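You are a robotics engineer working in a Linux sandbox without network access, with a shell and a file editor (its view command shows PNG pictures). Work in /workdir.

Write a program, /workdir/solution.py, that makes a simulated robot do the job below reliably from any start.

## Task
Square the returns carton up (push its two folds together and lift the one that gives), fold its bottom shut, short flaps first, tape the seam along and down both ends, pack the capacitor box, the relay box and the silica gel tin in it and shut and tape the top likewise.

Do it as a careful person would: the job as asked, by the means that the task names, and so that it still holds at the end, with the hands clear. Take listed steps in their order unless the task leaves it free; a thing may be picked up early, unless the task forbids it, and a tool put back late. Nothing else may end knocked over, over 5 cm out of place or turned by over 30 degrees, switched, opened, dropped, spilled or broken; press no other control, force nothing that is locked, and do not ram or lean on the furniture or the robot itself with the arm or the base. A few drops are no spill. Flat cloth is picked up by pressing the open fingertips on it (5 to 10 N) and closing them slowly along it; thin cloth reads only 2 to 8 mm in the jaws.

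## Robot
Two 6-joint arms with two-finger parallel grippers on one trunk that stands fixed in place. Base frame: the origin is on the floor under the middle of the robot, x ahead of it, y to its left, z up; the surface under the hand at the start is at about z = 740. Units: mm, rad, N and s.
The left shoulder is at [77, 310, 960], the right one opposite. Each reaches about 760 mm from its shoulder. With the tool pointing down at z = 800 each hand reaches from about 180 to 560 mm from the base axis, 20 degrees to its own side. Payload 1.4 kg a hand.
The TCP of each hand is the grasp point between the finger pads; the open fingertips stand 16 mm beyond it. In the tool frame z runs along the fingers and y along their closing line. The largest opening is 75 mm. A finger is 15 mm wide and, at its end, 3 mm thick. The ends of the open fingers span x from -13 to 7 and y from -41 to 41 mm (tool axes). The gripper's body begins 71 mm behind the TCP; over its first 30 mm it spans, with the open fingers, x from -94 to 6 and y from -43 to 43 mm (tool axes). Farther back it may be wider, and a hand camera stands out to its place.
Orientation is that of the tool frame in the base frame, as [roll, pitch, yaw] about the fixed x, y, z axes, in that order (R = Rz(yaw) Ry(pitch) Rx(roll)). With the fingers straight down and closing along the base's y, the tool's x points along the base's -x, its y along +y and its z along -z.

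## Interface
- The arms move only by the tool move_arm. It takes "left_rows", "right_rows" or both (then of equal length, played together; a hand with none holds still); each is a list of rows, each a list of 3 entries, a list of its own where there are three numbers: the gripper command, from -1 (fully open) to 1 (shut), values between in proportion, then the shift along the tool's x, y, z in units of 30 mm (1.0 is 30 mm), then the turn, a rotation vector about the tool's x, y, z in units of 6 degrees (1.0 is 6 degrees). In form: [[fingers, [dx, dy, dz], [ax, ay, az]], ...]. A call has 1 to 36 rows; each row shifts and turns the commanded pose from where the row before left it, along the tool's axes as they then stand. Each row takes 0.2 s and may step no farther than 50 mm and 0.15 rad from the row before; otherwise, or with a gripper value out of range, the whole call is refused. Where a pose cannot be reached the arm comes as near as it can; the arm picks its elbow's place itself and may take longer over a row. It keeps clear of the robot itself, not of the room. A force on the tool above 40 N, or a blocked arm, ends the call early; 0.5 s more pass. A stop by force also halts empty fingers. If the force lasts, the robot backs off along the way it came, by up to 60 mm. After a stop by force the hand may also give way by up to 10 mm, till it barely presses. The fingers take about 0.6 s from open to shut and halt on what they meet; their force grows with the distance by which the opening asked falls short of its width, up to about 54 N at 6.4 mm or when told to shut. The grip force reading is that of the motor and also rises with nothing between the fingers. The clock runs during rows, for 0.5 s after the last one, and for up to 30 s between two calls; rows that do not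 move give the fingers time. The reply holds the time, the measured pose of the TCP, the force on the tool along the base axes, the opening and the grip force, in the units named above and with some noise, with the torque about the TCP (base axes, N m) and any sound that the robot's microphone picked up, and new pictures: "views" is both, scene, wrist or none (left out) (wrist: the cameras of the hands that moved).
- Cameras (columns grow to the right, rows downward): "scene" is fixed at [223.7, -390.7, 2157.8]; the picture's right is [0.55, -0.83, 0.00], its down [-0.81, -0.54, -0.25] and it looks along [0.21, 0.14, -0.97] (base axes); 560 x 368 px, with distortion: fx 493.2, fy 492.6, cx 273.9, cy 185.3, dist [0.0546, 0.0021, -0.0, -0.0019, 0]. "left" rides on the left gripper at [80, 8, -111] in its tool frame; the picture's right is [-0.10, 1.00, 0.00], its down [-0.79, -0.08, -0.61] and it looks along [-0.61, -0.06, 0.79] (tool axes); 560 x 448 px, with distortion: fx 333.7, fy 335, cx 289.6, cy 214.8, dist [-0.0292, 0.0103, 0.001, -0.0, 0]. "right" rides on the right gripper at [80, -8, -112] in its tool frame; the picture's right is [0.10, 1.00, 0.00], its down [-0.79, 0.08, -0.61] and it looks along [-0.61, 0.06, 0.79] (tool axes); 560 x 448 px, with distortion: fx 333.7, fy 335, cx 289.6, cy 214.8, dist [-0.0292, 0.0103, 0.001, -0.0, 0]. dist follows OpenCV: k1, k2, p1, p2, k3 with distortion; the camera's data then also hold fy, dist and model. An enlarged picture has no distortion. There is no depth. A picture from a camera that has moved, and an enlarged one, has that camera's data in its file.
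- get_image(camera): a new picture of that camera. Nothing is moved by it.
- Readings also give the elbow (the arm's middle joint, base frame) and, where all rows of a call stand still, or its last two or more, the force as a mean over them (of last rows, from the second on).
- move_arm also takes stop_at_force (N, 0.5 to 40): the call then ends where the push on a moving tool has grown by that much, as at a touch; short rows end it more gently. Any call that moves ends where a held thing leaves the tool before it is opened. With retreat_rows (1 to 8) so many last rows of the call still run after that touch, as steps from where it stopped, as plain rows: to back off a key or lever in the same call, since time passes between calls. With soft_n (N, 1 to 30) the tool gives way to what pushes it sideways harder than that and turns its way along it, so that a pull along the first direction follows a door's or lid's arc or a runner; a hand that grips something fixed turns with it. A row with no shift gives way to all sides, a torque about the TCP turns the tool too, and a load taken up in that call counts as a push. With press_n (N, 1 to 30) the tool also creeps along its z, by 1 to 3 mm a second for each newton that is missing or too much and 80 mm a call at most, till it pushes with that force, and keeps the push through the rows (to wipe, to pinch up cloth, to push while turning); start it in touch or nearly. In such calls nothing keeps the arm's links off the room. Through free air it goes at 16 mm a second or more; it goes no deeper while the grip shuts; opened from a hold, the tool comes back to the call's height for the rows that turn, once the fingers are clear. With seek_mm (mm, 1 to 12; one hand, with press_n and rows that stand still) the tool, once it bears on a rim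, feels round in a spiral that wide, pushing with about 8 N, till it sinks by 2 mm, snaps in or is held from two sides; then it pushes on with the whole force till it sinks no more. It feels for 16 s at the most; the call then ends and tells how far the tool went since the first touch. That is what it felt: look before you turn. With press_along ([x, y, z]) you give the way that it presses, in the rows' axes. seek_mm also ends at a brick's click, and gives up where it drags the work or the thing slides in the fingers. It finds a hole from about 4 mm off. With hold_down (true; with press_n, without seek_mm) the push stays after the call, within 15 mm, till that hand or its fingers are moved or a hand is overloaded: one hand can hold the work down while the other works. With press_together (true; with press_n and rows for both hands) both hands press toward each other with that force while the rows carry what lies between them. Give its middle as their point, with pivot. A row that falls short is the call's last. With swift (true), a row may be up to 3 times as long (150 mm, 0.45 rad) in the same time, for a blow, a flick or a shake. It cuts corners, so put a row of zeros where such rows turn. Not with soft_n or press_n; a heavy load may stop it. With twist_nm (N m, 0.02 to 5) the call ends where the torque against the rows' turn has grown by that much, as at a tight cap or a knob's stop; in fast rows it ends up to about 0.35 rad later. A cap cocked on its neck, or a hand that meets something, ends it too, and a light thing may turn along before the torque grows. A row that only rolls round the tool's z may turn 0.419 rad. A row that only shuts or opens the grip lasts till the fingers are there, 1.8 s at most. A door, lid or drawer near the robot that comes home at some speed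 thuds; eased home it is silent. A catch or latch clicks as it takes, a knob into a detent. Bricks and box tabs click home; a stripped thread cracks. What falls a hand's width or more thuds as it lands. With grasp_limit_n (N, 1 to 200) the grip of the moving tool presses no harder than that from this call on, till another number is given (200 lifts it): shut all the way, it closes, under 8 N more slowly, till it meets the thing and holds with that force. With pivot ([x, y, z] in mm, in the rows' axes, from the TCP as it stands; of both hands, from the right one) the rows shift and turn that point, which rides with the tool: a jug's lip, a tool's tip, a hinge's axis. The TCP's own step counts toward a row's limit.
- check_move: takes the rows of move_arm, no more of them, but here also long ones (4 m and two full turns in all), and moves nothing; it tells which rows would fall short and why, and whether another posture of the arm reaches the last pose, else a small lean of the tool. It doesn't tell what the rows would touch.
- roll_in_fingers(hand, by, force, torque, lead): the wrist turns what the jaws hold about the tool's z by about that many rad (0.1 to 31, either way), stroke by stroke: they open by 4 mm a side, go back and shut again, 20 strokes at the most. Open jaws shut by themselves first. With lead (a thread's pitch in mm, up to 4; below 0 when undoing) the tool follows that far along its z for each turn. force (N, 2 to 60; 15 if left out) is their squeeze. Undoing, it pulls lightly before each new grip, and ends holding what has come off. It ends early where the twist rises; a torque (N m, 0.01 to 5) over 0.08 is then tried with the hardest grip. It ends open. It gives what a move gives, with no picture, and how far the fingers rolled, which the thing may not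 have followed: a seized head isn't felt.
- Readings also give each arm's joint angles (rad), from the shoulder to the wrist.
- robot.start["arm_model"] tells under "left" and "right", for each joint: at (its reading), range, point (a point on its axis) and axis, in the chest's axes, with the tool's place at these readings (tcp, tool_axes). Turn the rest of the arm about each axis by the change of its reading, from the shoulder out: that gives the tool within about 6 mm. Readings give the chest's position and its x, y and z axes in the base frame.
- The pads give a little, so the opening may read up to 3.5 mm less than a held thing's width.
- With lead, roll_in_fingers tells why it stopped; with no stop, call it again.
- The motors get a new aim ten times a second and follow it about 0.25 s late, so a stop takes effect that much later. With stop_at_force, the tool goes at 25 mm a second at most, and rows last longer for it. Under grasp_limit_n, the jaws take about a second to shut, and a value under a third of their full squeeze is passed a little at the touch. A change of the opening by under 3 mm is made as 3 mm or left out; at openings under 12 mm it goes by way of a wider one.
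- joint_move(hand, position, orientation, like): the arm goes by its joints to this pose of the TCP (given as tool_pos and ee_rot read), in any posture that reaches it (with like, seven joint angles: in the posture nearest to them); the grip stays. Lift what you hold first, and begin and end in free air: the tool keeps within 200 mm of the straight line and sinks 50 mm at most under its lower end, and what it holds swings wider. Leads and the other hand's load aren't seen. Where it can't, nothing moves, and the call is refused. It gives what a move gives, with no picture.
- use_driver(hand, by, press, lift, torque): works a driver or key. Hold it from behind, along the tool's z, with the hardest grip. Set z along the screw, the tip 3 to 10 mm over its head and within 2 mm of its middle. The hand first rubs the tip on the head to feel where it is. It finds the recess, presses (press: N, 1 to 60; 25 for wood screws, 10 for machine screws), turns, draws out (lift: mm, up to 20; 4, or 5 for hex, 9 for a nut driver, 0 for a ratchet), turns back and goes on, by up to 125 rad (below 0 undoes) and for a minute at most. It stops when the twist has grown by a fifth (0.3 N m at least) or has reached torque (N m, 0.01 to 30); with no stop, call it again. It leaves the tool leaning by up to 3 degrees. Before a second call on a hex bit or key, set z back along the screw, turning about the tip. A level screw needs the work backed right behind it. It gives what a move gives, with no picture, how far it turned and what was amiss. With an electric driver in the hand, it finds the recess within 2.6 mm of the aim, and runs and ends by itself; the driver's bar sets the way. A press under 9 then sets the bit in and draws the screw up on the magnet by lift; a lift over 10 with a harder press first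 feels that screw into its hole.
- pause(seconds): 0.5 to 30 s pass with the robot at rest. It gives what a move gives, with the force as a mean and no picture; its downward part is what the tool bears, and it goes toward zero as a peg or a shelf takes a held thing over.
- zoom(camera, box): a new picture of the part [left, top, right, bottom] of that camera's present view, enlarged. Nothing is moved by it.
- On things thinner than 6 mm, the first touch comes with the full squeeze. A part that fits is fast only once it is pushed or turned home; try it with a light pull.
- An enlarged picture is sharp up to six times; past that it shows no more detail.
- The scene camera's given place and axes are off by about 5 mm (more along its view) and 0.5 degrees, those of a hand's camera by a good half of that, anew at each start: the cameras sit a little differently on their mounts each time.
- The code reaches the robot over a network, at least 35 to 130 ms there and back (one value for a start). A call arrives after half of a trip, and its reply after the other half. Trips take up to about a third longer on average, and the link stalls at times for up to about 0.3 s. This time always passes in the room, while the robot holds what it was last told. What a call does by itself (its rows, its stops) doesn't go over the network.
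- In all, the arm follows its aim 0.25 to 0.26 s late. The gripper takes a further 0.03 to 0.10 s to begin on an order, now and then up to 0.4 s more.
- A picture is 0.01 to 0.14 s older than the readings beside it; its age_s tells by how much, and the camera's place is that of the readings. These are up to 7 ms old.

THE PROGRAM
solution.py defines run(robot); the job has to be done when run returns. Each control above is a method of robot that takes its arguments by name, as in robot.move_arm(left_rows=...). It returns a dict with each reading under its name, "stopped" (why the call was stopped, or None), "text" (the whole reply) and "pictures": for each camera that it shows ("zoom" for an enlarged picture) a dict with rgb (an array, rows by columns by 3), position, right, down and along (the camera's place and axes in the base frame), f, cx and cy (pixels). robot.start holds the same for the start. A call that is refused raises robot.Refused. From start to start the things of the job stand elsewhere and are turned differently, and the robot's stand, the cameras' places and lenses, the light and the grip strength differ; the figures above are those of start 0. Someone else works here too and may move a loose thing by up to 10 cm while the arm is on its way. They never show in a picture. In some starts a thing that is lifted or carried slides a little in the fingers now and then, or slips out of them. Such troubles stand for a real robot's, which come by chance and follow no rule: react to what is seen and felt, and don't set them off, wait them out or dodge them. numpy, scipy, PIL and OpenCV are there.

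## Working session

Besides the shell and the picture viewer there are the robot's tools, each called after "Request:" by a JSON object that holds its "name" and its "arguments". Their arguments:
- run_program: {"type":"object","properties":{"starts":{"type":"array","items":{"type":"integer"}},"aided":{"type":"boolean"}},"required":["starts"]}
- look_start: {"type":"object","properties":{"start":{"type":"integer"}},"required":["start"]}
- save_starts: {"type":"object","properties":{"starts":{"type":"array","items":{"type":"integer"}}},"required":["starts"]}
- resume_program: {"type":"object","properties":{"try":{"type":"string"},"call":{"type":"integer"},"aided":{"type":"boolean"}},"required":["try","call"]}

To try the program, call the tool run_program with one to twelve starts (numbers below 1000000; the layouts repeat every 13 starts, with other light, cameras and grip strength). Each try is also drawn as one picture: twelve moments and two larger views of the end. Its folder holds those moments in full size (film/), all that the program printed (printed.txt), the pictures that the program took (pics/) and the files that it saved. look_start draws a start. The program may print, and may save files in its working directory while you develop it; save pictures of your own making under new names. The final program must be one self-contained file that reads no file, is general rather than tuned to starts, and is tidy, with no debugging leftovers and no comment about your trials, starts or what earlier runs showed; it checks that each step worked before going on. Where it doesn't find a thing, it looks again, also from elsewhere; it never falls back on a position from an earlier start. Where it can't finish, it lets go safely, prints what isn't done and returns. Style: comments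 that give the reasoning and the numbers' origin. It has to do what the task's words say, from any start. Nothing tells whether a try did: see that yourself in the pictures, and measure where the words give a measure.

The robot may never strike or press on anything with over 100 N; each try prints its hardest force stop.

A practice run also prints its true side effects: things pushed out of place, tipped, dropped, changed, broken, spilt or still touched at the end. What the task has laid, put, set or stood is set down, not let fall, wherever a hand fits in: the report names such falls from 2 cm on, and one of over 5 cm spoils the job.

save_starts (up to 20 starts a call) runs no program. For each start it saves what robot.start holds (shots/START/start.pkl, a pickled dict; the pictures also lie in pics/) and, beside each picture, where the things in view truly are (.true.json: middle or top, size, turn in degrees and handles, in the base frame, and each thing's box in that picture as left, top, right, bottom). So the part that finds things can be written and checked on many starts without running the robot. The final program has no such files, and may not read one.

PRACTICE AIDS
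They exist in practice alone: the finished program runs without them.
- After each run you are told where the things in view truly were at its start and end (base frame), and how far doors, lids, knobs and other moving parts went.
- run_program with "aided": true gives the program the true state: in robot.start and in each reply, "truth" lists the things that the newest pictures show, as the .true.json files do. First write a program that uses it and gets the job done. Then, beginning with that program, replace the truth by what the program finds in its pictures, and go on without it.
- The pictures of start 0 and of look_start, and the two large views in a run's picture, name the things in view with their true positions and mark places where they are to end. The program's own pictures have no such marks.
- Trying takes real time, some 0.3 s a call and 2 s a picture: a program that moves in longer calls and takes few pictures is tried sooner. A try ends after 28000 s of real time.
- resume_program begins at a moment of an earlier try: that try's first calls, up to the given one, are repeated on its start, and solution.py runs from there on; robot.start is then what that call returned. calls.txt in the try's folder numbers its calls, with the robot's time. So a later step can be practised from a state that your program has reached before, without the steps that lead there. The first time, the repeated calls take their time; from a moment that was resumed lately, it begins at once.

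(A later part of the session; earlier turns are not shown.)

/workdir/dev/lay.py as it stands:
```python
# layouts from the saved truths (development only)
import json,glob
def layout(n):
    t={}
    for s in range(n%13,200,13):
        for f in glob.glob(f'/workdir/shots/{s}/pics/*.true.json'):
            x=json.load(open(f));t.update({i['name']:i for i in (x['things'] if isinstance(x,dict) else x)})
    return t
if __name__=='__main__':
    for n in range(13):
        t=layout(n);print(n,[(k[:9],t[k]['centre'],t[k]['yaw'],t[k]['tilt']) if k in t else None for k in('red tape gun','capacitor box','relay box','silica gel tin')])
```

```bash
cd /workdir && ls && wc -l src/*.py && cat solution.py && cat dev/har.py 2>/dev/null | head -150; ls dev
```

```text
dev
pics
runs
shots
solution.py
src
start0
v001_fit.jpg
v001_fit.pkl
v002_fit.jpg
v002_fit.pkl
v003_fit.jpg
v003_fit.pkl
v004_fit.jpg
v004_fit.pkl
   177 src/a_geometry.py
   205 src/b_motion.py
   181 src/c_things.py
   337 src/d_pictures.py
   167 src/e_eyes.py
   217 src/f_job.py
   301 src/g_folding.py
   164 src/h_taping.py
   132 src/i_packing.py
    82 src/j_job.py
  1963 total
import sys; sys.path.insert(0,'/workdir/dev')
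from har import *
def run(robot):
    WATCH.update(['lift_fold','twist','fold_short_flaps','bend','tape','tip_over','put_good','take_good','put_gun']);go(robot)
# development harness for the real program: logging, pictures, truth comparison, checkpoints
from dbg import *
import dbg,time,traceback
from lay import layout
class Counter:
    def __init__(s,robot,n=0):s.robot,s.n,s.start=robot,n,robot.start;s.Refused=getattr(robot,'Refused',RuntimeError)
    def __getattr__(s,k):
        f=getattr(s.robot,k)
        def g(**a):s.n+=1;return f(**a)
        return g
WATCH=set();J=[None];NP=[0];VERB=[1]
def pic(view,name,things=(),marks=()):
    im=view.rgb[:,:,::-1].copy()
    if view.hidden.any():
        m=view.hidden.astype(np.uint8);im[cv2.dilate(m,np.ones((3,3)))>m]=(255,255,0)
    for th in things:
        m=view.drawn(th.outline() if hasattr(th,'outline') else [th.top+th.rim()[0]]);im[cv2.dilate(m,np.ones((3,3)))>m]=(255,0,0)
    for p in marks:cv2.circle(im,np.int32(view.pixels(p)).tolist(),3,(0,0,255),-1)
    NP[0]+=1;f=f'v{NP[0]:03d}_{name}';cv2.imwrite(f+'.jpg',im);pickle.dump(view,open(f+'.pkl','wb'));return f
def desc(c):
    if isinstance(c,Carton):return f'C({c.x:.0f},{c.y:.0f},y{c.yaw:.0f},p{c.pitch:.0f},s{c.skew:.0f})'
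    if isinstance(c,Gun):return f'G({c.x:.0f},{c.y:.0f},y{c.yaw:.0f})'
    if isinstance(c,Good):return f'{c.name[:3]}({np.round(c.top).astype(int)},y{c.yaw:.0f})'
    return str(c)
def tstate(tag=''):
    a=J[0].arms
    if MOCK:return
    t=truth(a);o=[]
    for n,x in sorted(t.items()):
        if 'now' in x:
            if abs(x['now'])>=4 and n!='back wall' and not(n=='right wall' and 'left wall' in t):o.append(''.join(w[0] for w in n.replace('back','k').split()).upper()+f"={x['now']:.0f}")
        elif n=='carton':
            o.append(f"{np.array(x['centre']).astype(int)} y{x['yaw']+90:.0f} t{x['tilt']}")
            th=t['left wall']['now'] if 'left wall' in t else t['right wall']['now'] if 'right wall' in t else 180-t['back wall']['now'] if 'back wall' in t else 90
            u=turn(Z,x['yaw']*DEG)@X;v=np.cross(Z,u);c=vec(*x['centre'])
            if x['tilt']<20:o.append(f"mid={np.round(c+85*np.cos(th*DEG)*u)[:2]}")
            else:
                e=85*np.cos(th*DEG)*u+87*np.sin(th*DEG)*v;e2=85*np.cos(th*DEG)*u-87*np.sin(th*DEG)*v;m=J[0].carton.middle
                o.append(f"mid={np.round(min(c+e,c+e2,key=lambda p:np.linalg.norm((p-m)[:2])))[:2]}")
        elif n in Good.SIZES and (J[0].carton.under==SHUT or tag=='end'):o.append(f"{n[:3]}{np.array(x['centre']).astype(int)}y{x['yaw']:.0f}t{x['tilt']}")
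        elif 'tape' in n and 'gun' not in n:o.append(str(x))
        elif 'gun' in n and isinstance(J[0].held.get('right',[0])[0],Gun):o.append(f"gun{np.round((vec(*x['centre'])-J[0].carton.at(0,0,J[0].carton.top()))@J[0].carton.frame)} y{x['yaw']:.0f} t{x['tilt']}")
    if t:print('   T',tag,*o)
    return t
_fit=fit_outline;LAST=[None]
def fit2(view,mask,guess,steps):
    r=_fit(view,mask,guess,steps)
    if LAST[0] is not view:print('   fit',pic(view,'fit',[r[0]]),desc(r[0]),f'{r[1]:.3f}')
    LAST[0]=view;return r
dbg.fit_outline=fit2
_rim=match_rim
def rim2(view,guess,reach,*a,**k):
    r=_rim(view,guess,reach,*a,**k)
    if reach<200:print('   rim',pic(view,'rim',[r[0]]),desc(r[0]),f'{r[1]:.2f}')
    return r
dbg.match_rim=rim2
def traced(cls,name,after=None):
    f=getattr(cls,name)
    def g(s,*a,**k):
        r=f(s,*a,**k)
        if after:after(s,r,a)
        return r
    setattr(cls,name,g)
if MOCK:
    Eyes.carton=lambda s,g,o,**k:(g[0],0.,None);dbg.is_folded=lambda *a:True;dbg.pitch_of=lambda v,c:c.pitch;dbg.seam_taped=lambda *a:np.ones(3);dbg.tape_along=lambda *a:[1];_r2=rim2;dbg.match_rim=lambda v,g,reach,*a:(g,1.) if reach==45 else _r2(v,g,reach,*a);traced(Bench,'survey',lambda s,r,a:setattr(Table,'update',lambda *a:None));Bench.still_there=lambda s:True;Eyes.off_seam=lambda *a:0;Job.mind_gun=lambda s:0;Job.mind_flaps=lambda *s:0;Bench.find_gun=lambda s:setattr(s,'gun',s.gun or Gun(496,-468,-12));_f2=fit2;dbg.fit_outline=lambda v,m,g,st:(g,0.) if isinstance(g,Gun) else _f2(v,m,g,st)
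traced(Bench,'look',lambda s,r,a:(print(f'  look t={s.arms.reading["clock"]:.0f}',desc(s.carton)),tstate()))
traced(Bench,'plan_shove',lambda s,r,a:print('  shove',desc(a[0]),'->',desc(r[1][-1]),[(g[0].round(),g[2][:,2].round(1)) for g in r[0].values()]))
traced(Eyes,'line_up',lambda s,r,a:print('  lineup',r))
dbg.DEBUG=lambda v,*m:pic(v,'tip',marks=m)
dbg.PINCH=PINCH=[30]
def SNAP(j,cam='scene',things=(),marks=(),r=260):
    if MOCK:return
    v=j.eyes.around(j.carton.at(0,0,180),r) if cam=='scene' else j.eyes.from_hand(cam)
    v.hidden[:]=False;print('   snap',pic(v,cam,things,marks));return v
dbg.SNAP=SNAP
def _mv(s,r,a):
    if sys._getframe(2).f_code.co_name=="go":return tstate() if "go" in WATCH else None
    if VERB[0]:one(s,f'  {sys._getframe(2).f_code.co_name}:{sys._getframe(2).f_lineno}'+('' if r in(True,None) else ' STOP'),list(a[0]) if isinstance(a[0],dict) else HANDS)
    if VERB[0]>1 or sys._getframe(2).f_code.co_name in WATCH:tstate()
traced(Arms,'land',lambda s,r,a:print('   land',a[0],round(r)))
for n in('move','fingers'):traced(Arms,n,_mv)
def find_ck(st):
    best=None
    for f in glob.glob('/workdir/runs/*/ck_*.idx'):
        v=np.loadtxt(f);d=abs(v[0]-st['clock'])*.3+np.abs(v[1:]-np.r_[st['left_tool_pos'],st['right_tool_pos']]).max()
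        if best is None or d<best[0]:best=d,f
    print('ck',best);return best[1][:-3]+'pkl'
def go(robot,verb=1,first=None,last=None,extra=()):
    """runs the job's steps with checkpoints; resumes at the checkpoint named in dev/resume.txt"""
    quiet();VERB[0]=verb;r=Counter(robot);k0=0
    if robot.start['clock']>1 or MOCK and os.environ.get('CK'):
        f=os.environ.get('CK') or find_ck(robot.start)
        job,r.n,k0,NP[0]=pickle.load(open(f,'rb'));job.arms.robot=r;print('resumed',f,robot.start['clock'],job.arms.reading['clock'])
        for k,v in dict(held={},trial=0,gun_home=None).items():job.__dict__.setdefault(k,v)
        job.arms.__dict__.setdefault('unsure',set());job.table.__dict__.setdefault('near',MAP[job.table.edge,0,0])
        if MOCK:robot.r=dict(job.arms.reading);Table.update=lambda *a:None
        k0=dict(fold=3,flaps=4,tape=7,flip=8).get(k0,k0)
    else:job=Job(r)
    J[0]=job;t0=time.time()
    for i,(name,f) in enumerate(job.steps()):
        if i<(k0 if first is None else first):continue
        if i:
            job.arms.robot=None;rd=job.arms.reading;job.arms.reading={k:v for k,v in rd.items() if k not in('pictures','truth')}
            pickle.dump((job,r.n,i,NP[0]),open(f'ck_{i}.pkl','wb'));job.arms.robot=r
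            np.savetxt(f'ck_{i}.idx',np.r_[rd['clock'],rd['left_tool_pos'],rd['right_tool_pos']])
        if last is not None and i>last:break
        print(f'== {i} {name} call={r.n} t={job.arms.reading["clock"]:.0f} real={time.time()-t0:.0f} cpu={time.process_time():.0f}')
        try:ok=job.attempt(name,f)
        except Exception as e:
            print('FAILED',name,repr(e));traceback.print_exc(file=sys.stdout,limit=-3);ok=False
        if not ok:print('GAVE UP',name);tstate();job.attempt('stand back',job.stand_back);break
    else:job.stand_back();print('DONE')
    print('END t=%.0f'%job.arms.reading['clock']);tstate('end')
__pycache__
ck.py
dbg.py
feas.py
geo.py
gn.py
har.py
kin.py
lay.py
lib.py
log.sh
maps.py
mock.py
mont.py
o.sh
resume.txt
show.sh
sq.py
st.py
steps.py
stiff.py
sub.py
sum.py
tp.py
trace.py
up.py
var
```

```bash
cd /workdir && cat src/a_geometry.py src/b_motion.py
```

```text
import contextlib
import functools
import itertools
import re

import cv2
import numpy as np
from scipy.optimize import least_squares, minimize
from scipy.spatial.transform import Rotation

# ----------------------------------------------------------------------------- geometry
# Lengths are in mm, forces in N. Joint angles are in rad, all other angles in degrees.
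X, Y, Z = np.eye(3)
DEG = np.pi / 180
HANDS = ("left", "right")
SIDE = {"left": 1, "right": -1}
OTHER = {"left": "right", "right": "left"}
TABLE_Z = 740.0


def vec(*a):
    return np.array(a, float)


def unit(v):
    return v / np.linalg.norm(v)


def turn(axis, rad):
    """Rotation matrices about a unit axis, for one angle or an array of them."""
    k = np.array([[0, -axis[2], axis[1]], [axis[2], 0, -axis[0]], [-axis[1], axis[0], 0]])
    a = np.asarray(rad, float)[..., None, None]
    return np.eye(3) + np.sin(a) * k + (1 - np.cos(a)) * (k @ k)


def rotvec(R):
    return Rotation.from_matrix(R).as_rotvec()


def wrap(degrees, period=360):
    return (degrees + period / 2) % period - period / 2


def stack(poses):
    """Poses (position, orientation) as one array of positions and one of orientations."""
    return [np.array(part) for part in zip(*poses)]


def down(heading=0.0, lean=0.0, side=0.0, roll=0.0):
    """Tool orientation. From straight down, the fingertips lean ahead along the heading and
    then to its left (side); roll turns the hand about its fingers."""
    straight = np.diag([-1.0, 1.0, -1.0])
    return turn(Z, heading * DEG) @ turn(X, side * DEG) @ turn(Y, -lean * DEG) @ straight @ turn(Z, roll * DEG)


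# ----------------------------------------------------------------------------- the arms
# Link lengths and joint ranges are those of robot.start["arm_model"], written as a base
# yaw, three pitch joints, a wrist yaw and a wrist roll.
UPPER, FORE, WRIST = 264.0, vec(245, 0, 60), 74.0
FLANGE_TO_TCP = vec(44, 0, 166.3)
TOOL_AHEAD = np.array([[0, 0, 1], [0, 1, 0], [-1, 0, 0]], float)
LOW = vec(-2.58, -1.536, 0.035, -1.536, -1.536, -2.059)
HIGH = vec(2.58, 2.059, 3.054, 1.536, 1.536, 2.059)
# Joint stiffness in N m/rad, from the lag of the tool behind its command under known pushes.
STIFFNESS = vec(280, 350, 350, 30, 11.5, 9)
FINGERTIP = vec(-3, 0, 16)


def shoulder(hand):
    return vec(60, 300 * SIDE[hand], 960)


def forward(hand, q):
    """Joint angles (..., 6) -> TCP, tool axes, a point on each joint's axis, those axes."""
    R1 = turn(Z, q[..., 0])
    p2 = shoulder(hand) + R1 @ vec(20, 0, 0)
    R2 = R1 @ turn(Y, q[..., 1])
    p3 = p2 + R2 @ (UPPER * Z)
    R3 = R2 @ turn(Y, q[..., 2] - np.pi / 2)
    p4 = p3 + R3 @ FORE
    R4 = R3 @ turn(Y, q[..., 3])
    p5 = p4 + R4 @ (WRIST * X)
    R5 = R4 @ turn(Z, q[..., 4])
    R = R5 @ turn(X, q[..., 5]) @ TOOL_AHEAD
    points = [shoulder(hand), p2, p3, p4, p5, p5]
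    return p5 + R @ FLANGE_TO_TCP, R, points, [Z, R1 @ Y, R1 @ Y, R1 @ Y, R4 @ Z, R5 @ X]


def inverse(hand, p, R):
    """Poses -> joint angles (elbow up) and the margin: rad left to the nearest joint stop,
    or, in units of 200 mm, the spare reach or the wrist's distance from the arm's own base.
    Below 0 the pose is out of reach."""
    w = p - R @ FLANGE_TO_TCP - shoulder(hand)
    base = np.arctan2(w[..., 1], w[..., 0])
    M = turn(Z, -base) @ R @ TOOL_AHEAD.T
    pitch = np.arctan2(-M[..., 2, 0], M[..., 0, 0])
    yaw = np.arcsin(np.clip(M[..., 1, 0], -1, 1))
    roll = np.arctan2(-M[..., 1, 2], M[..., 1, 1])
    x = np.hypot(w[..., 0], w[..., 1]) - WRIST * np.cos(pitch) - 20
    z = w[..., 2] + WRIST * np.sin(pitch)
    reach, fore = np.hypot(x, z), np.linalg.norm(FORE)
    bend = np.arccos(np.clip((reach ** 2 - UPPER ** 2 - fore ** 2) / (2 * UPPER * fore), -1, 1))
    lift = np.arctan2(x, z) - np.arctan2(fore * np.sin(bend), UPPER + fore * np.cos(bend))
    elbow = bend + np.arctan2(FORE[2], FORE[0])
    q = np.stack([base, lift, elbow, wrap(pitch - lift - elbow + np.pi / 2, 2 * np.pi), yaw, roll], -1)
    return q, np.minimum(np.minimum(q - LOW, HIGH - q).min(-1), np.minimum(UPPER + fore - 8 - reach, x - 60) / 200)


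def place(hand, R, point, where, force=None, weights=()):
    """The command that brings a point of the tool to a place. It lies so far beyond that the
    soft joints push with `force` there and bear the weights ((tool point, N), ...)."""
    p = where - R @ point
    loads = [(p + R @ at, newtons * Z) for at, newtons in weights] + ([] if force is None else [(where, force)])
    if not loads:
        return p, R
    q = inverse(hand, p, R)[0]
    points, axes = forward(hand, q)[2:]
    torque = sum((np.cross(axes, (at - np.array(points)) / 1000) @ f for at, f in loads))
    return forward(hand, q + torque / STIFFNESS)[:2]


def tip(hand, R, where, force=None):
    return place(hand, R, FINGERTIP, where, force)


# ----------------------------------------------------------------------------- clearances
# The hand as balls (x, y, z, radius in the tool frame), from its given spans and from how
# its fingers and camera look in the pictures. The first four of a finger are its tip.
FINGER_BALLS = vec([-7, 1.5, 12, 4], [2, 1.5, 12, 4], [-14, 3, -6, 6], [0, 3, -6, 6], [-26, 5, -28, 8],
                   [-3, 7, -28, 9], [-50, 9, -50, 10], [-25, 10, -52, 13], [-5, 11, -52, 13], [-80, 10, -62, 12])
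BODY_BALLS = vec(*[[x, y, -78, 14] for x in (-80, -44, -8) for y in (-32, 0, 32)],
                 *[[-44, 0, z, 31] for z in (-105, -135, -165)],
                 [-80, 0, -100, 18], [15, 0, -120, 9], [45, 0, -120, 9])
FINGERTIP_BALLS = [0, 1, 2, 3, 10, 11, 12, 13]
# (from joint, to joint, share of the way, radius) along wrist, forearm and upper arm
LINK_BALLS = ([(4, 3, t, 37) for t in (0.5, 1)] + [(3, 2, t, 38) for t in (0.2, 0.4, 0.6, 0.8)]
              + [(3, 2, 1, 48)] + [(2, 1, t, 44) for t in (0.3, 0.6, 0.9)])


def hand_balls(hand, grip):
    finger = FINGER_BALLS + vec(0, 18.75 * (1 - grip), 0, 0)
    return np.vstack([finger, finger * vec(1, -1, 1, 1), BODY_BALLS, [84, 8 * SIDE[hand], -117, 22]])


def arm_balls(hand, q, tool_balls):
    """Centres (..., n, 3) and radii of the balls that stand for an arm with its hand."""
    p, R, joints, axes = forward(hand, q)
    tool = p[..., None, :] + tool_balls[:, :3] @ np.swapaxes(R, -1, -2)
    links = [joints[a] + (joints[b] - joints[a]) * t for a, b, t, _ in LINK_BALLS]
    motor = [joints[4] + axes[4] * out for out in (35, 62)]  # the wrist's yaw motor stands out by 90 mm
    radii = np.r_[tool_balls[:, 3], [r for *_, r in LINK_BALLS], 33, 33]
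    return np.concatenate([tool, np.stack(links + motor, -2)], -2), radii


def box(centre, size, R=np.eye(3)):
    return np.array(centre, float), np.array(size, float) / 2, R


def box_gaps(balls, boxes):
    """For each ball, its distance from the nearest box (below 0: how deep it is inside)."""
    centres, radii = balls
    gaps = np.full(centres.shape[:-1], 1e3)
    for centre, half, R in boxes:
        d = np.abs((centres - centre) @ R) - half
        gaps = np.minimum(gaps, np.linalg.norm(np.maximum(d, 0), axis=-1) + np.minimum(d.max(-1), 0))
    return gaps - radii


def ball_gap(a, b):
    d = np.linalg.norm(a[0][..., :, None, :] - b[0][..., None, :, :], axis=-1)
    return (d - a[1][:, None] - b[1]).min((-1, -2))


# The table; the robot's crossbar, as far out as check_move refuses the hand's camera; its mast;
# and the next table to the left, on which a heat sealer stands with its arm raised.
FIXED = [box((500, 0, TABLE_Z - 100), (3000, 3000, 200)), box((48, 0, 755), (236, 860, 210)),
         box((-35, 0, 1300), (70, 70, 900)), box((720, 990, TABLE_Z), (1000, 1000, 500))]


# ----------------------------------------------------------------------------- motion
NOTHING = np.zeros((0, 4))


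class Trouble(Exception):
    """A step did not work out."""


class Arms:
    """Moves the two arms, and keeps track of the commanded poses that rows start from."""

    def __init__(self, robot):
        self.robot = robot
        self.reading = robot.start
        self.command = {h: self.pose(h) for h in HANDS}
        self.grip = {h: float(np.clip(1 - self.width(h) / 37.5, -1, 1)) for h in HANDS}
        self.load = dict.fromkeys(HANDS, NOTHING)  # balls of what a hand carries
        self.unsure = set()  # hands whose commanded pose is known only roughly
        self.sounds = []
        self.random = np.random.default_rng(0)

    def pose(self, hand):
        R = Rotation.from_euler("xyz", self.reading[hand + "_ee_rot"]).as_matrix()
        return vec(*self.reading[hand + "_tool_pos"]), R

    def point(self, hand, point=FINGERTIP):
        p, R = self.pose(hand)
        return p + R @ point

    def force(self, hand):
        return vec(*self.reading[hand + "_wrist_force"])

    def width(self, hand):
        return self.reading[hand + "_grip_width"]

    def joints(self, hand):
        return inverse(hand, *self.command[hand])[0]

    def balls(self, hand, q=None, grip=None):
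        tool = np.vstack([hand_balls(hand, self.grip[hand] if grip is None else grip), self.load[hand]])
        return arm_balls(hand, self.joints(hand) if q is None else q, tool)

    def play(self, paths, settle=1, **options):
        """Runs paths (hand: one pose a row) together. Returns whether they ran to their end."""
        count = max(len(path) for path in paths.values()) + settle
        paths = {h: list(path) + [path[-1]] * (count - len(path)) for h, path in paths.items()}
        for first in range(0, count, 36):
            rows = {}
            for hand, path in paths.items():
                rows[hand + "_rows"] = []
                for p, R in path[first:first + 36]:
                    p0, R0 = self.command[hand]
                    rows[hand + "_rows"].append([self.grip[hand], (R0.T @ (p - p0) / 30).tolist(),
                                                 (rotvec(R0.T @ R) / (6 * DEG)).tolist()])
                    self.command[hand] = p, R
            self.reading = self.robot.move_arm(**rows, **options)
            self.sounds += re.findall("rip|snap|thud", str(self.reading.get("heard")))
            if self.reading["stopped"] or "out of reach" in self.reading["text"]:
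                # The robot takes its command back to about where the tool has got to.
                self.command.update({hand: self.pose(hand) for hand in paths})
                self.unsure.update(paths)
                return False
        return True

    def move(self, *stations, step=20.0, swing=0.1, settle=1, **options):
        """Straight lines through stations ({hand: pose}); the hands reach each one together.
        step (mm) and swing (rad) are the most that a row of 0.2 s covers."""
        paths = {h: [self.command[h]] for h in stations[0]}
        for station in stations:
            legs = {h: (p - paths[h][-1][0], rotvec(paths[h][-1][1].T @ R)) for h, (p, R) in station.items()}
            n = int(max(max(np.linalg.norm(d) / step, np.linalg.norm(w) / swing) for d, w in legs.values())) + 1
            for hand, (d, w) in legs.items():
                p, R = paths[hand][-1]
                paths[hand] += [(p + d * i / n, R @ Rotation.from_rotvec(w * i / n).as_matrix())
                                for i in range(1, n + 1)]
        return self.play({h: path[1:] for h, path in paths.items()}, settle, **options)

    def wait(self, seconds):
        self.reading = self.robot.pause(seconds=seconds)

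    def shifted(self, hand, by):
        p, R = self.command[hand]
        return p + by, R

    def fingers(self, grips, rows=3, **options):
        self.grip.update(grips)
        self.play({h: [self.command[h]] for h in grips}, rows - 1, **options)

    def land(self, hand, drop=50, force=6):
        """Lowers a hand until it meets something, and gives its fingertips' height as it is read."""
        p, R = self.command[hand]
        self.move({hand: (p - drop * Z, R)}, step=2.5, stop_at_force=force)
        self.command[hand] = vec(p[0], p[1], self.command[hand][0][2]), R  # a touch leaves it on its line
        return self.point(hand)[2]

    def room(self, hand, p, R, boxes, grip=None, other=None):
        """How comfortable poses are, in mm: the least of the clearance (the fingertips, which
        are to touch things, aside) and the reach margin, with 0.01 rad counted as 1 mm."""
        q, spare = inverse(hand, p, R)
        room, within = 100 * spare, spare > 0
        if within.any():
            balls = self.balls(hand, q[within], grip)
            gaps = np.delete(box_gaps(balls, boxes + FIXED), FINGERTIP_BALLS, -1).min(-1)
            room[within] = np.minimum(room[within], gaps if other is None else np.minimum(gaps, ball_gap(balls, other) - 10))
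        return room

    def least_room(self, hand, poses, boxes, grip=None, other=None):
        return self.room(hand, *stack(poses), boxes, grip, other).min()

    def easiest(self, hand, options, poses, boxes, grip=None, enough=10.0):
        """The first of the options whose poses leave enough room, or else the one that leaves most."""
        return max(options, key=lambda option: min(enough, self.least_room(hand, poses(option), boxes, grip)))

    def route(self, hand, goal, boxes, margin):
        """Joint angles of a way to `goal` that keeps clear of the boxes and the other arm:
        direct if it can be, else by a two-tree random search, then shortened."""
        start, other = self.joints(hand), self.balls(OTHER[hand])

        def clearance(q):
            balls, spare = self.balls(hand, q), inverse(hand, *forward(hand, q)[:2])[1]
            return np.min([box_gaps(balls, boxes + FIXED).min(-1), ball_gap(balls, other) - 10, 1000 * spare], 0)

        ends = [(forward(hand, q)[0], clearance(q) - 2) for q in (start, goal)]

        def free(a, b):
            q = np.linspace(a, b, 2 + int(np.abs(b - a).max() / 0.035))
            p = forward(hand, q)[0]
            # Near its ends the way may be as tight as those ends are.
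            need = np.min([c + 0.2 * np.linalg.norm(p - e, axis=1) for e, c in ends], 0)
            return bool((clearance(q) >= np.minimum(need, margin)).all())

        trees = [[(start, None)], [(goal, None)]]
        way = [start, goal] if free(start, goal) else None
        for trial in range(1500):
            if way:
                break
            tree, far = trees[trial % 2], trees[1 - trial % 2]
            middle = start + (goal - start) * self.random.random()
            aim = np.clip(middle + self.random.normal(size=6) * vec(0.3, 0.4, 0.5, 0.6, 0.5, 0.5) * (1 + trial / 500),
                          LOW + 0.1, HIGH - vec(0.1, 0.1, 0.5, 0.1, 0.2, 0.1))
            aim[2], aim[4] = max(aim[2], 0.45), max(aim[4], -1.33)
            near = min(tree, key=lambda node: np.abs(node[0] - aim).sum())
            aim = near[0] + (aim - near[0]) * min(1.0, self.random.uniform(0.1, 0.7) / np.abs(aim - near[0]).max())
            if not free(near[0], aim):
                continue
            tree.append((aim, near))
            meet = min(far, key=lambda node: np.abs(node[0] - aim).sum())
            if free(aim, meet[0]):
                halves = []
                for node in (tree[-1], meet):
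                    halves.append([])
                    while node:
                        halves[-1].append(node[0])
                        node = node[1]
                way = (halves[0][::-1] + halves[1])[::-1 if trial % 2 else 1]
        if not way:
            raise Trouble("no clear way for the %s arm" % hand)
        for _ in range(30 if len(way) > 2 else 0):
            i, j = sorted(self.random.choice(len(way) - 1, 2, replace=False))
            a = way[i] + (way[i + 1] - way[i]) * self.random.random()
            b = way[j] + (way[j + 1] - way[j]) * self.random.random()
            if free(a, b):
                way = way[:i + 1] + [a, b] + way[j + 1:]
        return way

    def reset(self, hand):
        """Rows are steps, so an error in the commanded pose would last. A move by joints sets it anew."""
        p, R = self.command[hand]
        self.unsure.remove(hand)
        with contextlib.suppress(self.robot.Refused):
            self.reading = self.robot.joint_move(hand=hand, position=p.tolist(), like=list(self.reading[hand + "_joint angles"]),
                                                 orientation=Rotation.from_matrix(R).as_euler("xyz").tolist())

    def travel(self, goals, boxes, grips=None, margin=22.0, step=42.0):
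        """Takes hands through free air to their goal poses, one after the other, or together
        where their ways allow it. The grips change before the hands set off."""
        start, ways = dict(self.command), {}
        for hand in self.unsure & set(goals):
            self.reset(hand)
        wait = 2 * any(self.grip[hand] != grip for hand, grip in (grips or {}).items())
        self.grip.update(grips or {})
        # A hand whose goal is still taken up by the other arm goes second.
        for hand in sorted(goals, key=lambda h: -ball_gap(self.balls(h, inverse(h, *goals[h])[0]), self.balls(OTHER[h]))):
            p, R = goals[hand]
            q, spare = inverse(hand, p, R)
            if spare < 0:
                raise Trouble("a pose is out of the %s arm's reach" % hand)
            way = self.route(hand, q, boxes, margin)
            fine = np.vstack([np.linspace(a, b, 2 + int(np.abs(b - a).max() / 0.004)) for a, b in zip(way, way[1:])])
            ps, Rs = forward(hand, fine)[:2]
            length = np.maximum(np.linalg.norm(np.diff(ps, axis=0), axis=1) / step,
                                np.linalg.norm(rotvec(np.swapaxes(Rs[:-1], 1, 2) @ Rs[1:]), axis=1) / 0.125)
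            length = np.r_[0, np.cumsum(length)]
            marks = np.linspace(0, length[-1], 2 + int(length[-1]))[1:]
            ways[hand] = np.vstack([fine[[0] * wait], fine[np.searchsorted(length, marks[:-1])], q])
            self.command[hand] = p, R
        self.command = start
        count = max(len(q) for q in ways.values())
        both = [self.balls(h, q[np.minimum(np.arange(count), len(q) - 1)]) for h, q in ways.items()]
        together = len(both) == 2 and ball_gap(*both).min() > 40
        for group in [list(ways)] if together else [[h] for h in ways]:
            if not self.play({h: list(zip(*forward(h, ways[h])[:2])) for h in group}):
                raise Trouble("an arm was stopped on its way")
```

```bash
cd /workdir && cat src/c_things.py src/f_job.py
```

```text
# ----------------------------------------------------------------------------- the things
NEAR, RIGHT, FAR, LEFT = range(4)  # the carton's sides, as seen from the robot at a yaw of 0
OPEN, SHUT = (0, 0, 0, 0), (90, 90, 90, 90)
CIRCLE = turn(Z, np.arange(32) * np.pi / 16) @ X


def frame_of(y, z):
    return np.c_[np.cross(y, z), y, z]


def corners(centre, half, R):
    return centre + (np.array(list(itertools.product((-1, 1), repeat=3))) * half) @ R.T


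class Carton:
    """The carton, resting on the table with the middle of its walls over (x, y). Its creases
    are 240 and 170 mm apart, its walls 100 mm high, its flaps 85 mm long, its board 4 mm thick.
    At a yaw of 0 its long walls run from left to right (u). pitch: 0 lying with the end to be
    worked on toward the robot, 90 with that end up. skew: the angle between its walls, 2 when
    flat. flaps, under: how far the flaps of that end and of the other one are folded in."""

    def __init__(self, x, y, yaw, pitch=90.0, skew=90.0, flaps=OPEN, under=OPEN):
        self.state = dict(x=x, y=y, yaw=yaw, pitch=pitch, skew=skew, flaps=flaps, under=under)
        self.__dict__.update(self.state)
        self.u = turn(Z, yaw * DEG) @ -Y
        self.v = np.cross(Z, self.u)
        self.frame = np.c_[self.u, self.v, Z]
        self.axes = turn(self.u, -pitch * DEG) @ np.c_[self.u, Z, -self.v]
        long, short = 120 * self.u, 85 * self.axes @ vec(np.cos(skew * DEG), np.sin(skew * DEG), 0)
        self.creases = np.array([-long - short, long - short, long + short, short - long])
        self.middle = vec(x, y, 0)
        self.middle[2] = TABLE_Z - self.outline()[..., 2].min()

    def but(self, **changes):
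        return Carton(**{**self.state, **changes})

    def moved(self, **by):
        return self.but(**{name: self.state[name] + change for name, change in by.items()})

    def off(self, other):
        """How far it is from another pose, with a degree of yaw counted as 4 mm."""
        return np.linalg.norm([self.x - other.x, self.y - other.y, 4 * wrap(self.yaw - other.yaw)])

    def way_to(self, goal, count):
        by = {name: goal.state[name] - self.state[name] for name in ("x", "y", "yaw", "skew")}
        return [self.moved(**{name: t * change for name, change in by.items()}) for t in np.linspace(0, 1, count)]

    def at(self, u, v, height):
        return vec(self.x, self.y, TABLE_Z + height) + u * self.u + v * self.v

    def flap(self, side, angle=None, end=1):
        """The middle of a flap's hinge, half of that hinge as a vector, the direction from the
        hinge to the flap's free edge, and the normal in which the flap moves as it folds in."""
        a, b = self.creases[side], self.creases[(side + 1) % 4]
        angle = ((self.flaps if end > 0 else self.under)[side] if angle is None else angle) * DEG
        up, inward = end * self.axes[:, 2], np.cross(self.axes[:, 2], unit(b - a))
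        # The short flaps hinge one thickness lower, so as to lie under the long ones.
        hinge = self.middle + (a + b) / 2 + (47 if side % 2 else 51) * up - 2 * inward
        return (hinge, (b - a) / 2, np.cos(angle) * up + np.sin(angle) * inward,
                np.cos(angle) * inward - np.sin(angle) * up)

    def boxes(self, without=None):
        """Walls and flaps as boxes; `without` leaves out that side's flap of the working end."""
        boxes = []
        for side in range(4):
            for end in (1, -1):
                hinge, half, out, normal = self.flap(side, end=end)
                size = (2 * np.linalg.norm(half), 4, 85)
                if (side, end) != (without, 1):
                    boxes.append(box(hinge + 42.5 * out, size, frame_of(normal, out)))
            hinge, _, up, inward = self.flap(side, 0)
            boxes.append(box(hinge - up * ((hinge - self.middle) @ up), (size[0] + 8, 4, 100), frame_of(inward, up)))
        return boxes

    def outline(self):
        return np.array([corners(*b) for b in self.boxes()])

    def well(self):
        """All that is not inside the open carton, up to the height of its flaps."""
        height = self.top() + 83
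        return [box(self.at(218 * u, 183 * v, height / 2), (600 - 400 * abs(u), 600 - 400 * abs(v), height), self.frame)
                for u, v in ((1, 0), (-1, 0), (0, 1), (0, -1))]

    def rim(self):
        """Points all over its walls and flaps, some 30 mm apart."""
        flaps = [self.flap(side, end=end) for side in range(4) for end in (1, -1)]
        along = np.linspace(-1, 1, 8)[:, None]
        return np.vstack([hinge + along * half + reach * out for hinge, half, out, _ in flaps for reach in (-25, 0, 30, 60, 85)])

    def top(self):
        """The height of the long flaps' outer faces above the table, once they are shut."""
        return self.middle[2] - TABLE_Z + 53

    def pinch(self, side, along, slant, flip, askew=0.0, back=0.0):
        """The pose of jaws that hold a flap 64 mm from its hinge and `along` from its middle.
        The fingers point at the hinge, turned by `slant` within the flap's plane and by `askew`
        out of it; `back` draws them off the flap."""
        hinge, half, out, _ = self.flap(side)
        aim, normal = self.flap(side, self.flaps[side] + askew)[2:]
        z = -aim * np.cos(slant * DEG) + unit(half) * np.sin(slant * DEG)
        return hinge + 64 * out + along * unit(half) - back * z, frame_of(flip * normal, z)

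    def bent(self, side, angle):
        return self.but(flaps=tuple(angle if i == side else a for i, a in enumerate(self.flaps)))


class Good:
    """One of the things to be packed, by the middle of its top face and its yaw."""
    SIZES = {"capacitor box": vec(110, 54, 42), "relay box": vec(100, 48, 36), "silica gel tin": vec(52, 52, 47)}

    def __init__(self, name, top, yaw):
        self.name, self.top, self.yaw, self.size = name, top, yaw, self.SIZES[name]
        self.round = self.size[0] == self.size[1]

    def moved(self, x=0.0, y=0.0, yaw=0.0):
        return Good(self.name, self.top + vec(x, y, 0), self.yaw + yaw)

    def boxes(self):
        return [box(self.top - Z * self.size[2] / 2, self.size, turn(Z, self.yaw * DEG))]

    def pose(self, hold, up=0.0):
        """The hand's pose for a hold (heading, lean, side), with the fingertips 24 mm below the top."""
        heading, lean, side = hold
        return self.top + (up - 8) * Z, down(self.yaw + heading, lean, side)

    def balls(self, hold):
        """The good in the tool's frame, once it is held."""
        middles = np.outer((-1, 0, 1), X) * (self.size[0] - self.size[1]) / 2 + (8 - self.size[2] / 2) * Z
        return np.c_[middles @ down(0, hold[1]), [30] * 3]

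    def rim(self):
        """Points round the top face, from its middle, and their outward normals, side by side."""
        if self.round:
            return 25.6 * CIRCLE, CIRCLE
        axes, along = turn(Z, self.yaw * DEG), np.linspace(-0.85, 0.85, 8)[:, None]
        sides = [(X, Y), (Y, -X), (-X, -Y), (-Y, X)]
        points = np.vstack([(normal + along * way) * self.size / 2 for normal, way in sides])
        return points @ axes.T, np.repeat([normal for normal, _ in sides], 8, 0) @ axes.T


class Gun:
    """The tape gun. In its own frame x runs from the handle to the head and z is up as it lies
    on its side; the sizes were measured in the pictures."""
    HUB, HANDLE, ROLLER = vec(33, 11, 27), vec(-90, -17, 0), vec(139, -49, 0)
    BALLS = vec([-138, -17, 0, 20], [-100, -17, 0, 20], [105, -30, 0, 28], [139, -49, 0, 26],
                *[[33 + 30 * x, 11 + 30 * y, 0, 29] for x, y, _ in CIRCLE[::4]])

    def __init__(self, x, y, yaw):
        self.x, self.y, self.yaw = x, y, yaw
        self.centre, self.axes = vec(x, y, TABLE_Z + 29), turn(Z, yaw * DEG)

    def moved(self, x=0.0, y=0.0, yaw=0.0):
        return Gun(self.x + x, self.y + y, self.yaw + yaw)

    def boxes(self):
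        parts = ((33, 11, 0), (108, 108, 58)), ((120, -35, 0), (65, 55, 58)), (self.HANDLE, (130, 21, 29))
        return [box(self.centre + self.axes @ middle, size, self.axes) for middle, size in parts]

    def outline(self):
        """Its red parts: the hub of the roll and the handle."""
        return [self.centre + (self.HUB + 36 * CIRCLE) @ self.axes.T, corners(*self.boxes()[2])]

    def pose(self, grasp, up=0.0):
        return self.centre + self.axes @ grasp.at + up * Z, self.axes @ grasp.axes


class Grasp:
    """The hand on the gun's handle, in the gun's frame. The fingers are tilted toward the head,
    and to the side; facing is 1 with the hand's camera toward the head, and -1 the other way round."""

    def __init__(self, tilt, facing, side=0.0):
        self.at = vec(-62, -17, -2)
        self.axes = turn(X, -side * DEG) @ frame_of(-facing * Y, turn(Y, -tilt * DEG) @ -Z)

    def in_tool(self, points):
        return (points - self.at) @ self.axes

    def balls(self):
        return np.c_[self.in_tool(Gun.BALLS[:, :3]), Gun.BALLS[:, 3]]


# ----------------------------------------------------------------------------- the job
# Both hands reach all round a carton that stands here, with room for the gun to the right.
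WORK_SPOT = vec(455, -185, TABLE_Z)
# The yaws at which the wrists have most room for folding and packing, and for taping.
FOLD_YAW, TAPE_YAW = 11, 39
# The wrist can only hold the gun upright if it has taken it with the camera toward the head,
# and for that the gun has to lie like this.
GUN_READY, TAPING = Gun(430, -530, 50), Grasp(15, 1)


class Bench:
    """What is known about the things on the table, and the ways to look at and shift the carton."""

    def __init__(self, robot):
        self.arms = Arms(robot)
        self.eyes = Eyes(self.arms)
        self.carton = self.table = self.gun = self.gun_home = None
        self.goods = {}  # those still on the table, by name; None for one that has not been found
        self.held = {}  # hand: the thing as it lay when it was picked up, and the hand's hold on it
        self.trial = 0  # how often the present step has failed

    @staticmethod
    def expect(condition, trouble):
        if not condition:
            raise Trouble(trouble)

    def others(self):
        """All that stands on the table besides the carton, as boxes."""
        things = [thing for thing in (self.gun, *self.goods.values()) if thing]
        held = [thing for thing, _ in self.held.values()]
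        return self.table.tall + [b for thing in things if thing not in held for b in thing.boxes()]

    def boxes(self):
        return self.others() + self.carton.boxes()

    def gap(self, points):
        """How far places on the table are from all else that is on it."""
        level = points * vec(1, 1, 0) + (TABLE_Z + 20) * Z
        return np.minimum(self.table.gap(points), box_gaps((level, 0), self.others()))

    def survey(self):
        arms, eyes = self.arms, self.eyes
        unknown = [box((500, 0, TABLE_Z), (600, 1600, 160)), box((850, -100, 880), (400, 800, 280))]
        eyes.make_way(grid(np.arange(260, 720, 50), np.arange(-720, 350, 50)), unknown)
        eyes.cast = colour_cast(eyes.view())
        view = eyes.view()
        self.carton, misfit = eyes.flat()
        if misfit > 0.15:
            raise Trouble("there is no flat carton in sight")
        self.table = Table(view, self.carton)
        for name in ("relay box", "capacitor box", "silica gel tin"):
            self.goods[name] = eyes.good(view, name, self.boxes())
        eyes.line_up(self.free_spot(Carton(0, 0, 0), 50).at(0, 0, 0), self.boxes())
        x, y, _ = eyes.shift
        view.position += eyes.shift
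        self.carton = self.carton.moved(x=x, y=y)
        self.goods = {name: good and good.moved(x=x, y=y) for name, good in self.goods.items()}
        self.table = Table(view, self.carton)
        self.find_gun()

    def find_gun(self):
        """The scene camera may not take in the gun's corner of the table, so the right hand looks."""
        spots = [vec(x, y, TABLE_Z) for x, y in ((500, -600), (480, -480), (430, -700), (590, -560), (370, -570))]
        for spot in ([self.gun.centre] if self.gun else []) + spots:
            gun = find_gun(self.eyes.peer("right", spot, Z, self.boxes(), 190))
            if gun:
                self.gun = gun
                return
        raise Trouble("the tape gun is not to be found")

    def look(self, *other_states, **steps):
        """Finds the carton again, with the hands out of the way."""
        self.eyes.make_way(self.carton.outline(), self.boxes())
        carton, misfit, view = self.eyes.carton([self.carton, *other_states], self.others(), **steps)
        if misfit > 0.3:
            raise Trouble("the carton is not in the shape that it should have")
        self.carton = carton
        self.table.update(view, carton)
        return view

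    def still_there(self):
        """Whether the carton is where it was, as far as the arms let it be seen."""
        view = self.eyes.about(self.carton, 45, self.others())
        seen, misfit = fit_outline(view, board_mask(view), self.carton, dict(x=6, y=6))
        return np.linalg.norm(seen.middle - self.carton.middle) < 12 and misfit < 0.5

    def free_spot(self, carton, margin):
        """This carton at the place nearest to the work spot where it is clear of other things,
        well on the table and within both hands' reach."""
        places = grid(np.arange(max(400, self.table.near + 110), 491, 5), np.arange(-275, -109, 5)).reshape(-1, 3)
        gaps = np.minimum(self.gap(places[:, None] + carton.rim() - carton.at(0, 0, 0)).min(-1), margin)
        x, y, _ = places[np.argmax(gaps - 0.15 * np.linalg.norm((places - WORK_SPOT) * vec(2, 1, 0), axis=-1))]
        return carton.but(x=x, y=y)

    @staticmethod
    def touches(carton):
        """Where fingertips may press the carton to shift it, in its own frame: (place, push,
        orientations of the hand), and the pairs of these that go together."""
        leans = list(itertools.product((0, -22, 22), (0, -25, 25)))
        if carton.skew < 35:  # anywhere on top of the flat carton, but well apart
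            R = np.array([turn(X, a * DEG) @ turn(Y, b * DEG) @ down(heading) for a, b in leans for heading in range(0, 360, 45)])
            touches = [(vec(u, v, 10), -Z, R) for u in range(-160, 161, 80) for v in (-100, 0, 100)]
            return touches, [(i, j) for i, j in itertools.permutations(range(len(touches)), 2)
                             if np.linalg.norm(touches[i][0] - touches[j][0]) > 150]
        touches, half = [], vec(124, 89 if carton.pitch else 52, 0)
        for axis, along, sign in itertools.product((X, Y) if carton.pitch else (X,), (0, -0.4, 0.4, -0.75, 0.75), (-1, 1)):
            inward = sign * axis
            # The fingers slant in toward the wall, so that only a tip touches it. The flat side of
            # a finger holds on the board; its narrow edge slips.
            R = np.array([turn(np.cross(inward, Z), slant * DEG) @ turn(inward, lean * DEG) @ down(90 * axis[0] + heading)
                          for slant in (28, 42, 56) for lean in (0, -22, 22, -45, 45) for heading in (0, -20, 20, 160, 180, 200)])
            touches.append((half * (along * (X + Y - axis) - inward) + (carton.middle[2] - TABLE_Z + 15) * Z, inward, R))
        return touches, [(i, i ^ 1) for i in range(len(touches))]

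    def shove_grips(self, way, tried):
        """The two touches that take the carton as far along a way as the arms can go, as
        {hand: (place, push, orientation)}, and that part of the way. Places that were tried in
        vain count for less."""
        arms, (touches, pairs) = self.arms, self.touches(way[0])
        stages = [(c, out, self.others() + c.boxes()) for c, out in ((way[0], 22), *((c, 0) for c in way))]

        def reach(hand, where, push, R):
            room, score = np.full(len(R), 16.0), np.zeros(len(R))
            for done, (c, out, boxes) in enumerate(stages):
                on = room > 4
                tool = c.frame @ R[on]
                p = c.at(*(where - out * push)) + 8 * Z - tool @ FINGERTIP
                room[on] = np.minimum(room[on], arms.room(hand, p, tool, boxes, 1))
                score = np.where(room > 4, done + room / 20, score)
            pick = np.argmax(score - 0.5 * np.abs(R[:, :, 0] @ push) * (score > 0))
            return score[pick], (where, push, R[pick])

        plans, best = [], {hand: [reach(hand, *touch) for touch in touches] for hand in HANDS}
        for i, j in pairs:
            (a, left), (b, right) = best["left"][i], best["right"][j]
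            vain = sum(np.allclose(left[0], where) for where in tried)
            off_middle = np.linalg.norm((left[0] + right[0])[:2]) / 2
            plans.append((min(a, b) * 0.4 ** vain - off_middle / 400, dict(left=left, right=right), way[:int(min(a, b))]))
        for _, grips, part in sorted(plans, key=lambda plan: -plan[0]):
            if len(part) > 1 and ball_gap(*(
                    arms.balls(h, inverse(h, *stack(tip(h, c.frame @ R, c.at(*where)) for c in part))[0], 1)
                    for h, (where, _, R) in grips.items())).min() > 25:
                return grips, part
        return None, []

    def plan_shove(self, goal, tried):
        """Goes straight for the goal; where that gets nowhere, only slides or only turns."""
        now = self.carton
        for slide, spin in ((1, 1), (1, 0), (0, 1)):
            x, y, yaw = slide * (goal.x - now.x), slide * (goal.y - now.y), spin * wrap(goal.yaw - now.yaw)
            length = np.hypot(x, y) + 4 * abs(yaw)
            way = [now.moved(x=t * x, y=t * y, yaw=t * yaw) for t in np.linspace(0, 1, 2 + int(length / 35))]
            tightest = min(self.gap(now.rim()).min(), 0) - 8
            grips, way = self.shove_grips([*itertools.takewhile(lambda c: self.gap(c.rim()).min() > tightest, way)], tried)
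            if way and length > 8:
                return grips, way
        raise Trouble("the hands cannot get at the carton to shift it")

    def both_bear(self, pushes, least):
        """Whether both hands push in these directions, with so much between them. The joints'
        friction shifts a few newtons from one reading to the other."""
        forces = [-self.arms.force(hand) @ push for hand, push in pushes.items()]
        return MOCK or min(forces) > 1.5 and sum(forces) > least

    def slide(self, grips, way):
        """Takes the carton along a way with two fingertips, which press it with 7.5 N.
        They hold on the board better than the board does on the mat."""
        arms, start = self.arms, way[0]
        flat, extra = start.skew < 35, {hand: 0 * Z for hand in HANDS}

        def poses(c, out=0.0, force=0.0):
            return {h: tip(h, c.frame @ R, c.at(*(where - out * push)) + extra[h], force * c.frame @ push)
                    for h, (where, push, R) in grips.items()}

        arms.travel(poses(start, 22), self.boxes(), dict(left=1, right=1))
        if not self.still_there():
            return
        for hand in HANDS if flat else ():
            extra[hand] = (arms.land(hand) - start.at(*grips[hand][0])[2]) * Z
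        arms.move(poses(start, 0 if flat else 4), poses(start, force=7.5), step=6, settle=3)
        if self.both_bear({h: start.frame @ push for h, (_, push, _) in grips.items()}, 7):
            offsets = {h: arms.point(h) - start.at(*where) for h, (where, _, _) in grips.items()}
            for self.carton in (*way, way[-1]):
                across = self.carton.frame @ unit(grips["left"][0] - grips["right"][0])
                if not arms.move(poses(self.carton, force=7.5), step=10, swing=0.05):
                    break
                # The soft arms trail by a centimetre or two; that is made up for, but not against each other.
                short = {h: self.carton.at(*grips[h][0]) + offsets[h] - arms.point(h) for h in HANDS}
                for hand in HANDS:
                    change = short[hand] + across * (across @ (short[OTHER[hand]] - short[hand])) / 2
                    if flat:  # downward, a millimetre of the command makes about a newton
                        change[2] = arms.force(hand)[2] - 7.5
                    extra[hand] = np.clip(extra[hand] + 0.6 * change, -30, 30)
            arms.move(poses(self.carton, force=7.5), step=5)
        # The fingertips leave from where they are, so as not to take the carton along.
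        for hand, (where, push, _) in grips.items():
            extra[hand] = arms.point(hand) - self.carton.at(*where)
        arms.move(poses(self.carton, 8), poses(self.carton, 28), step=8)

    def shove(self, goal, will_do):
        """Slides the carton toward a goal, in as many goes as it takes until its place will do."""
        tried = []
        while not will_do(self.carton):
            if len(tried) > 5:
                raise Trouble("the carton could not be brought to where the hands can work on it")
            before = self.carton
            grips, way = self.plan_shove(goal, tried)
            self.slide(grips, way)
            self.look()
            if self.carton.off(way[-1]) > 0.6 * before.off(way[-1]):
                tried.append(grips["left"][0])

    def bring(self, yaw, near):
        goal = self.free_spot(self.carton.but(yaw=yaw), 25)
        self.shove(goal, lambda carton: carton.off(goal) < near)
```

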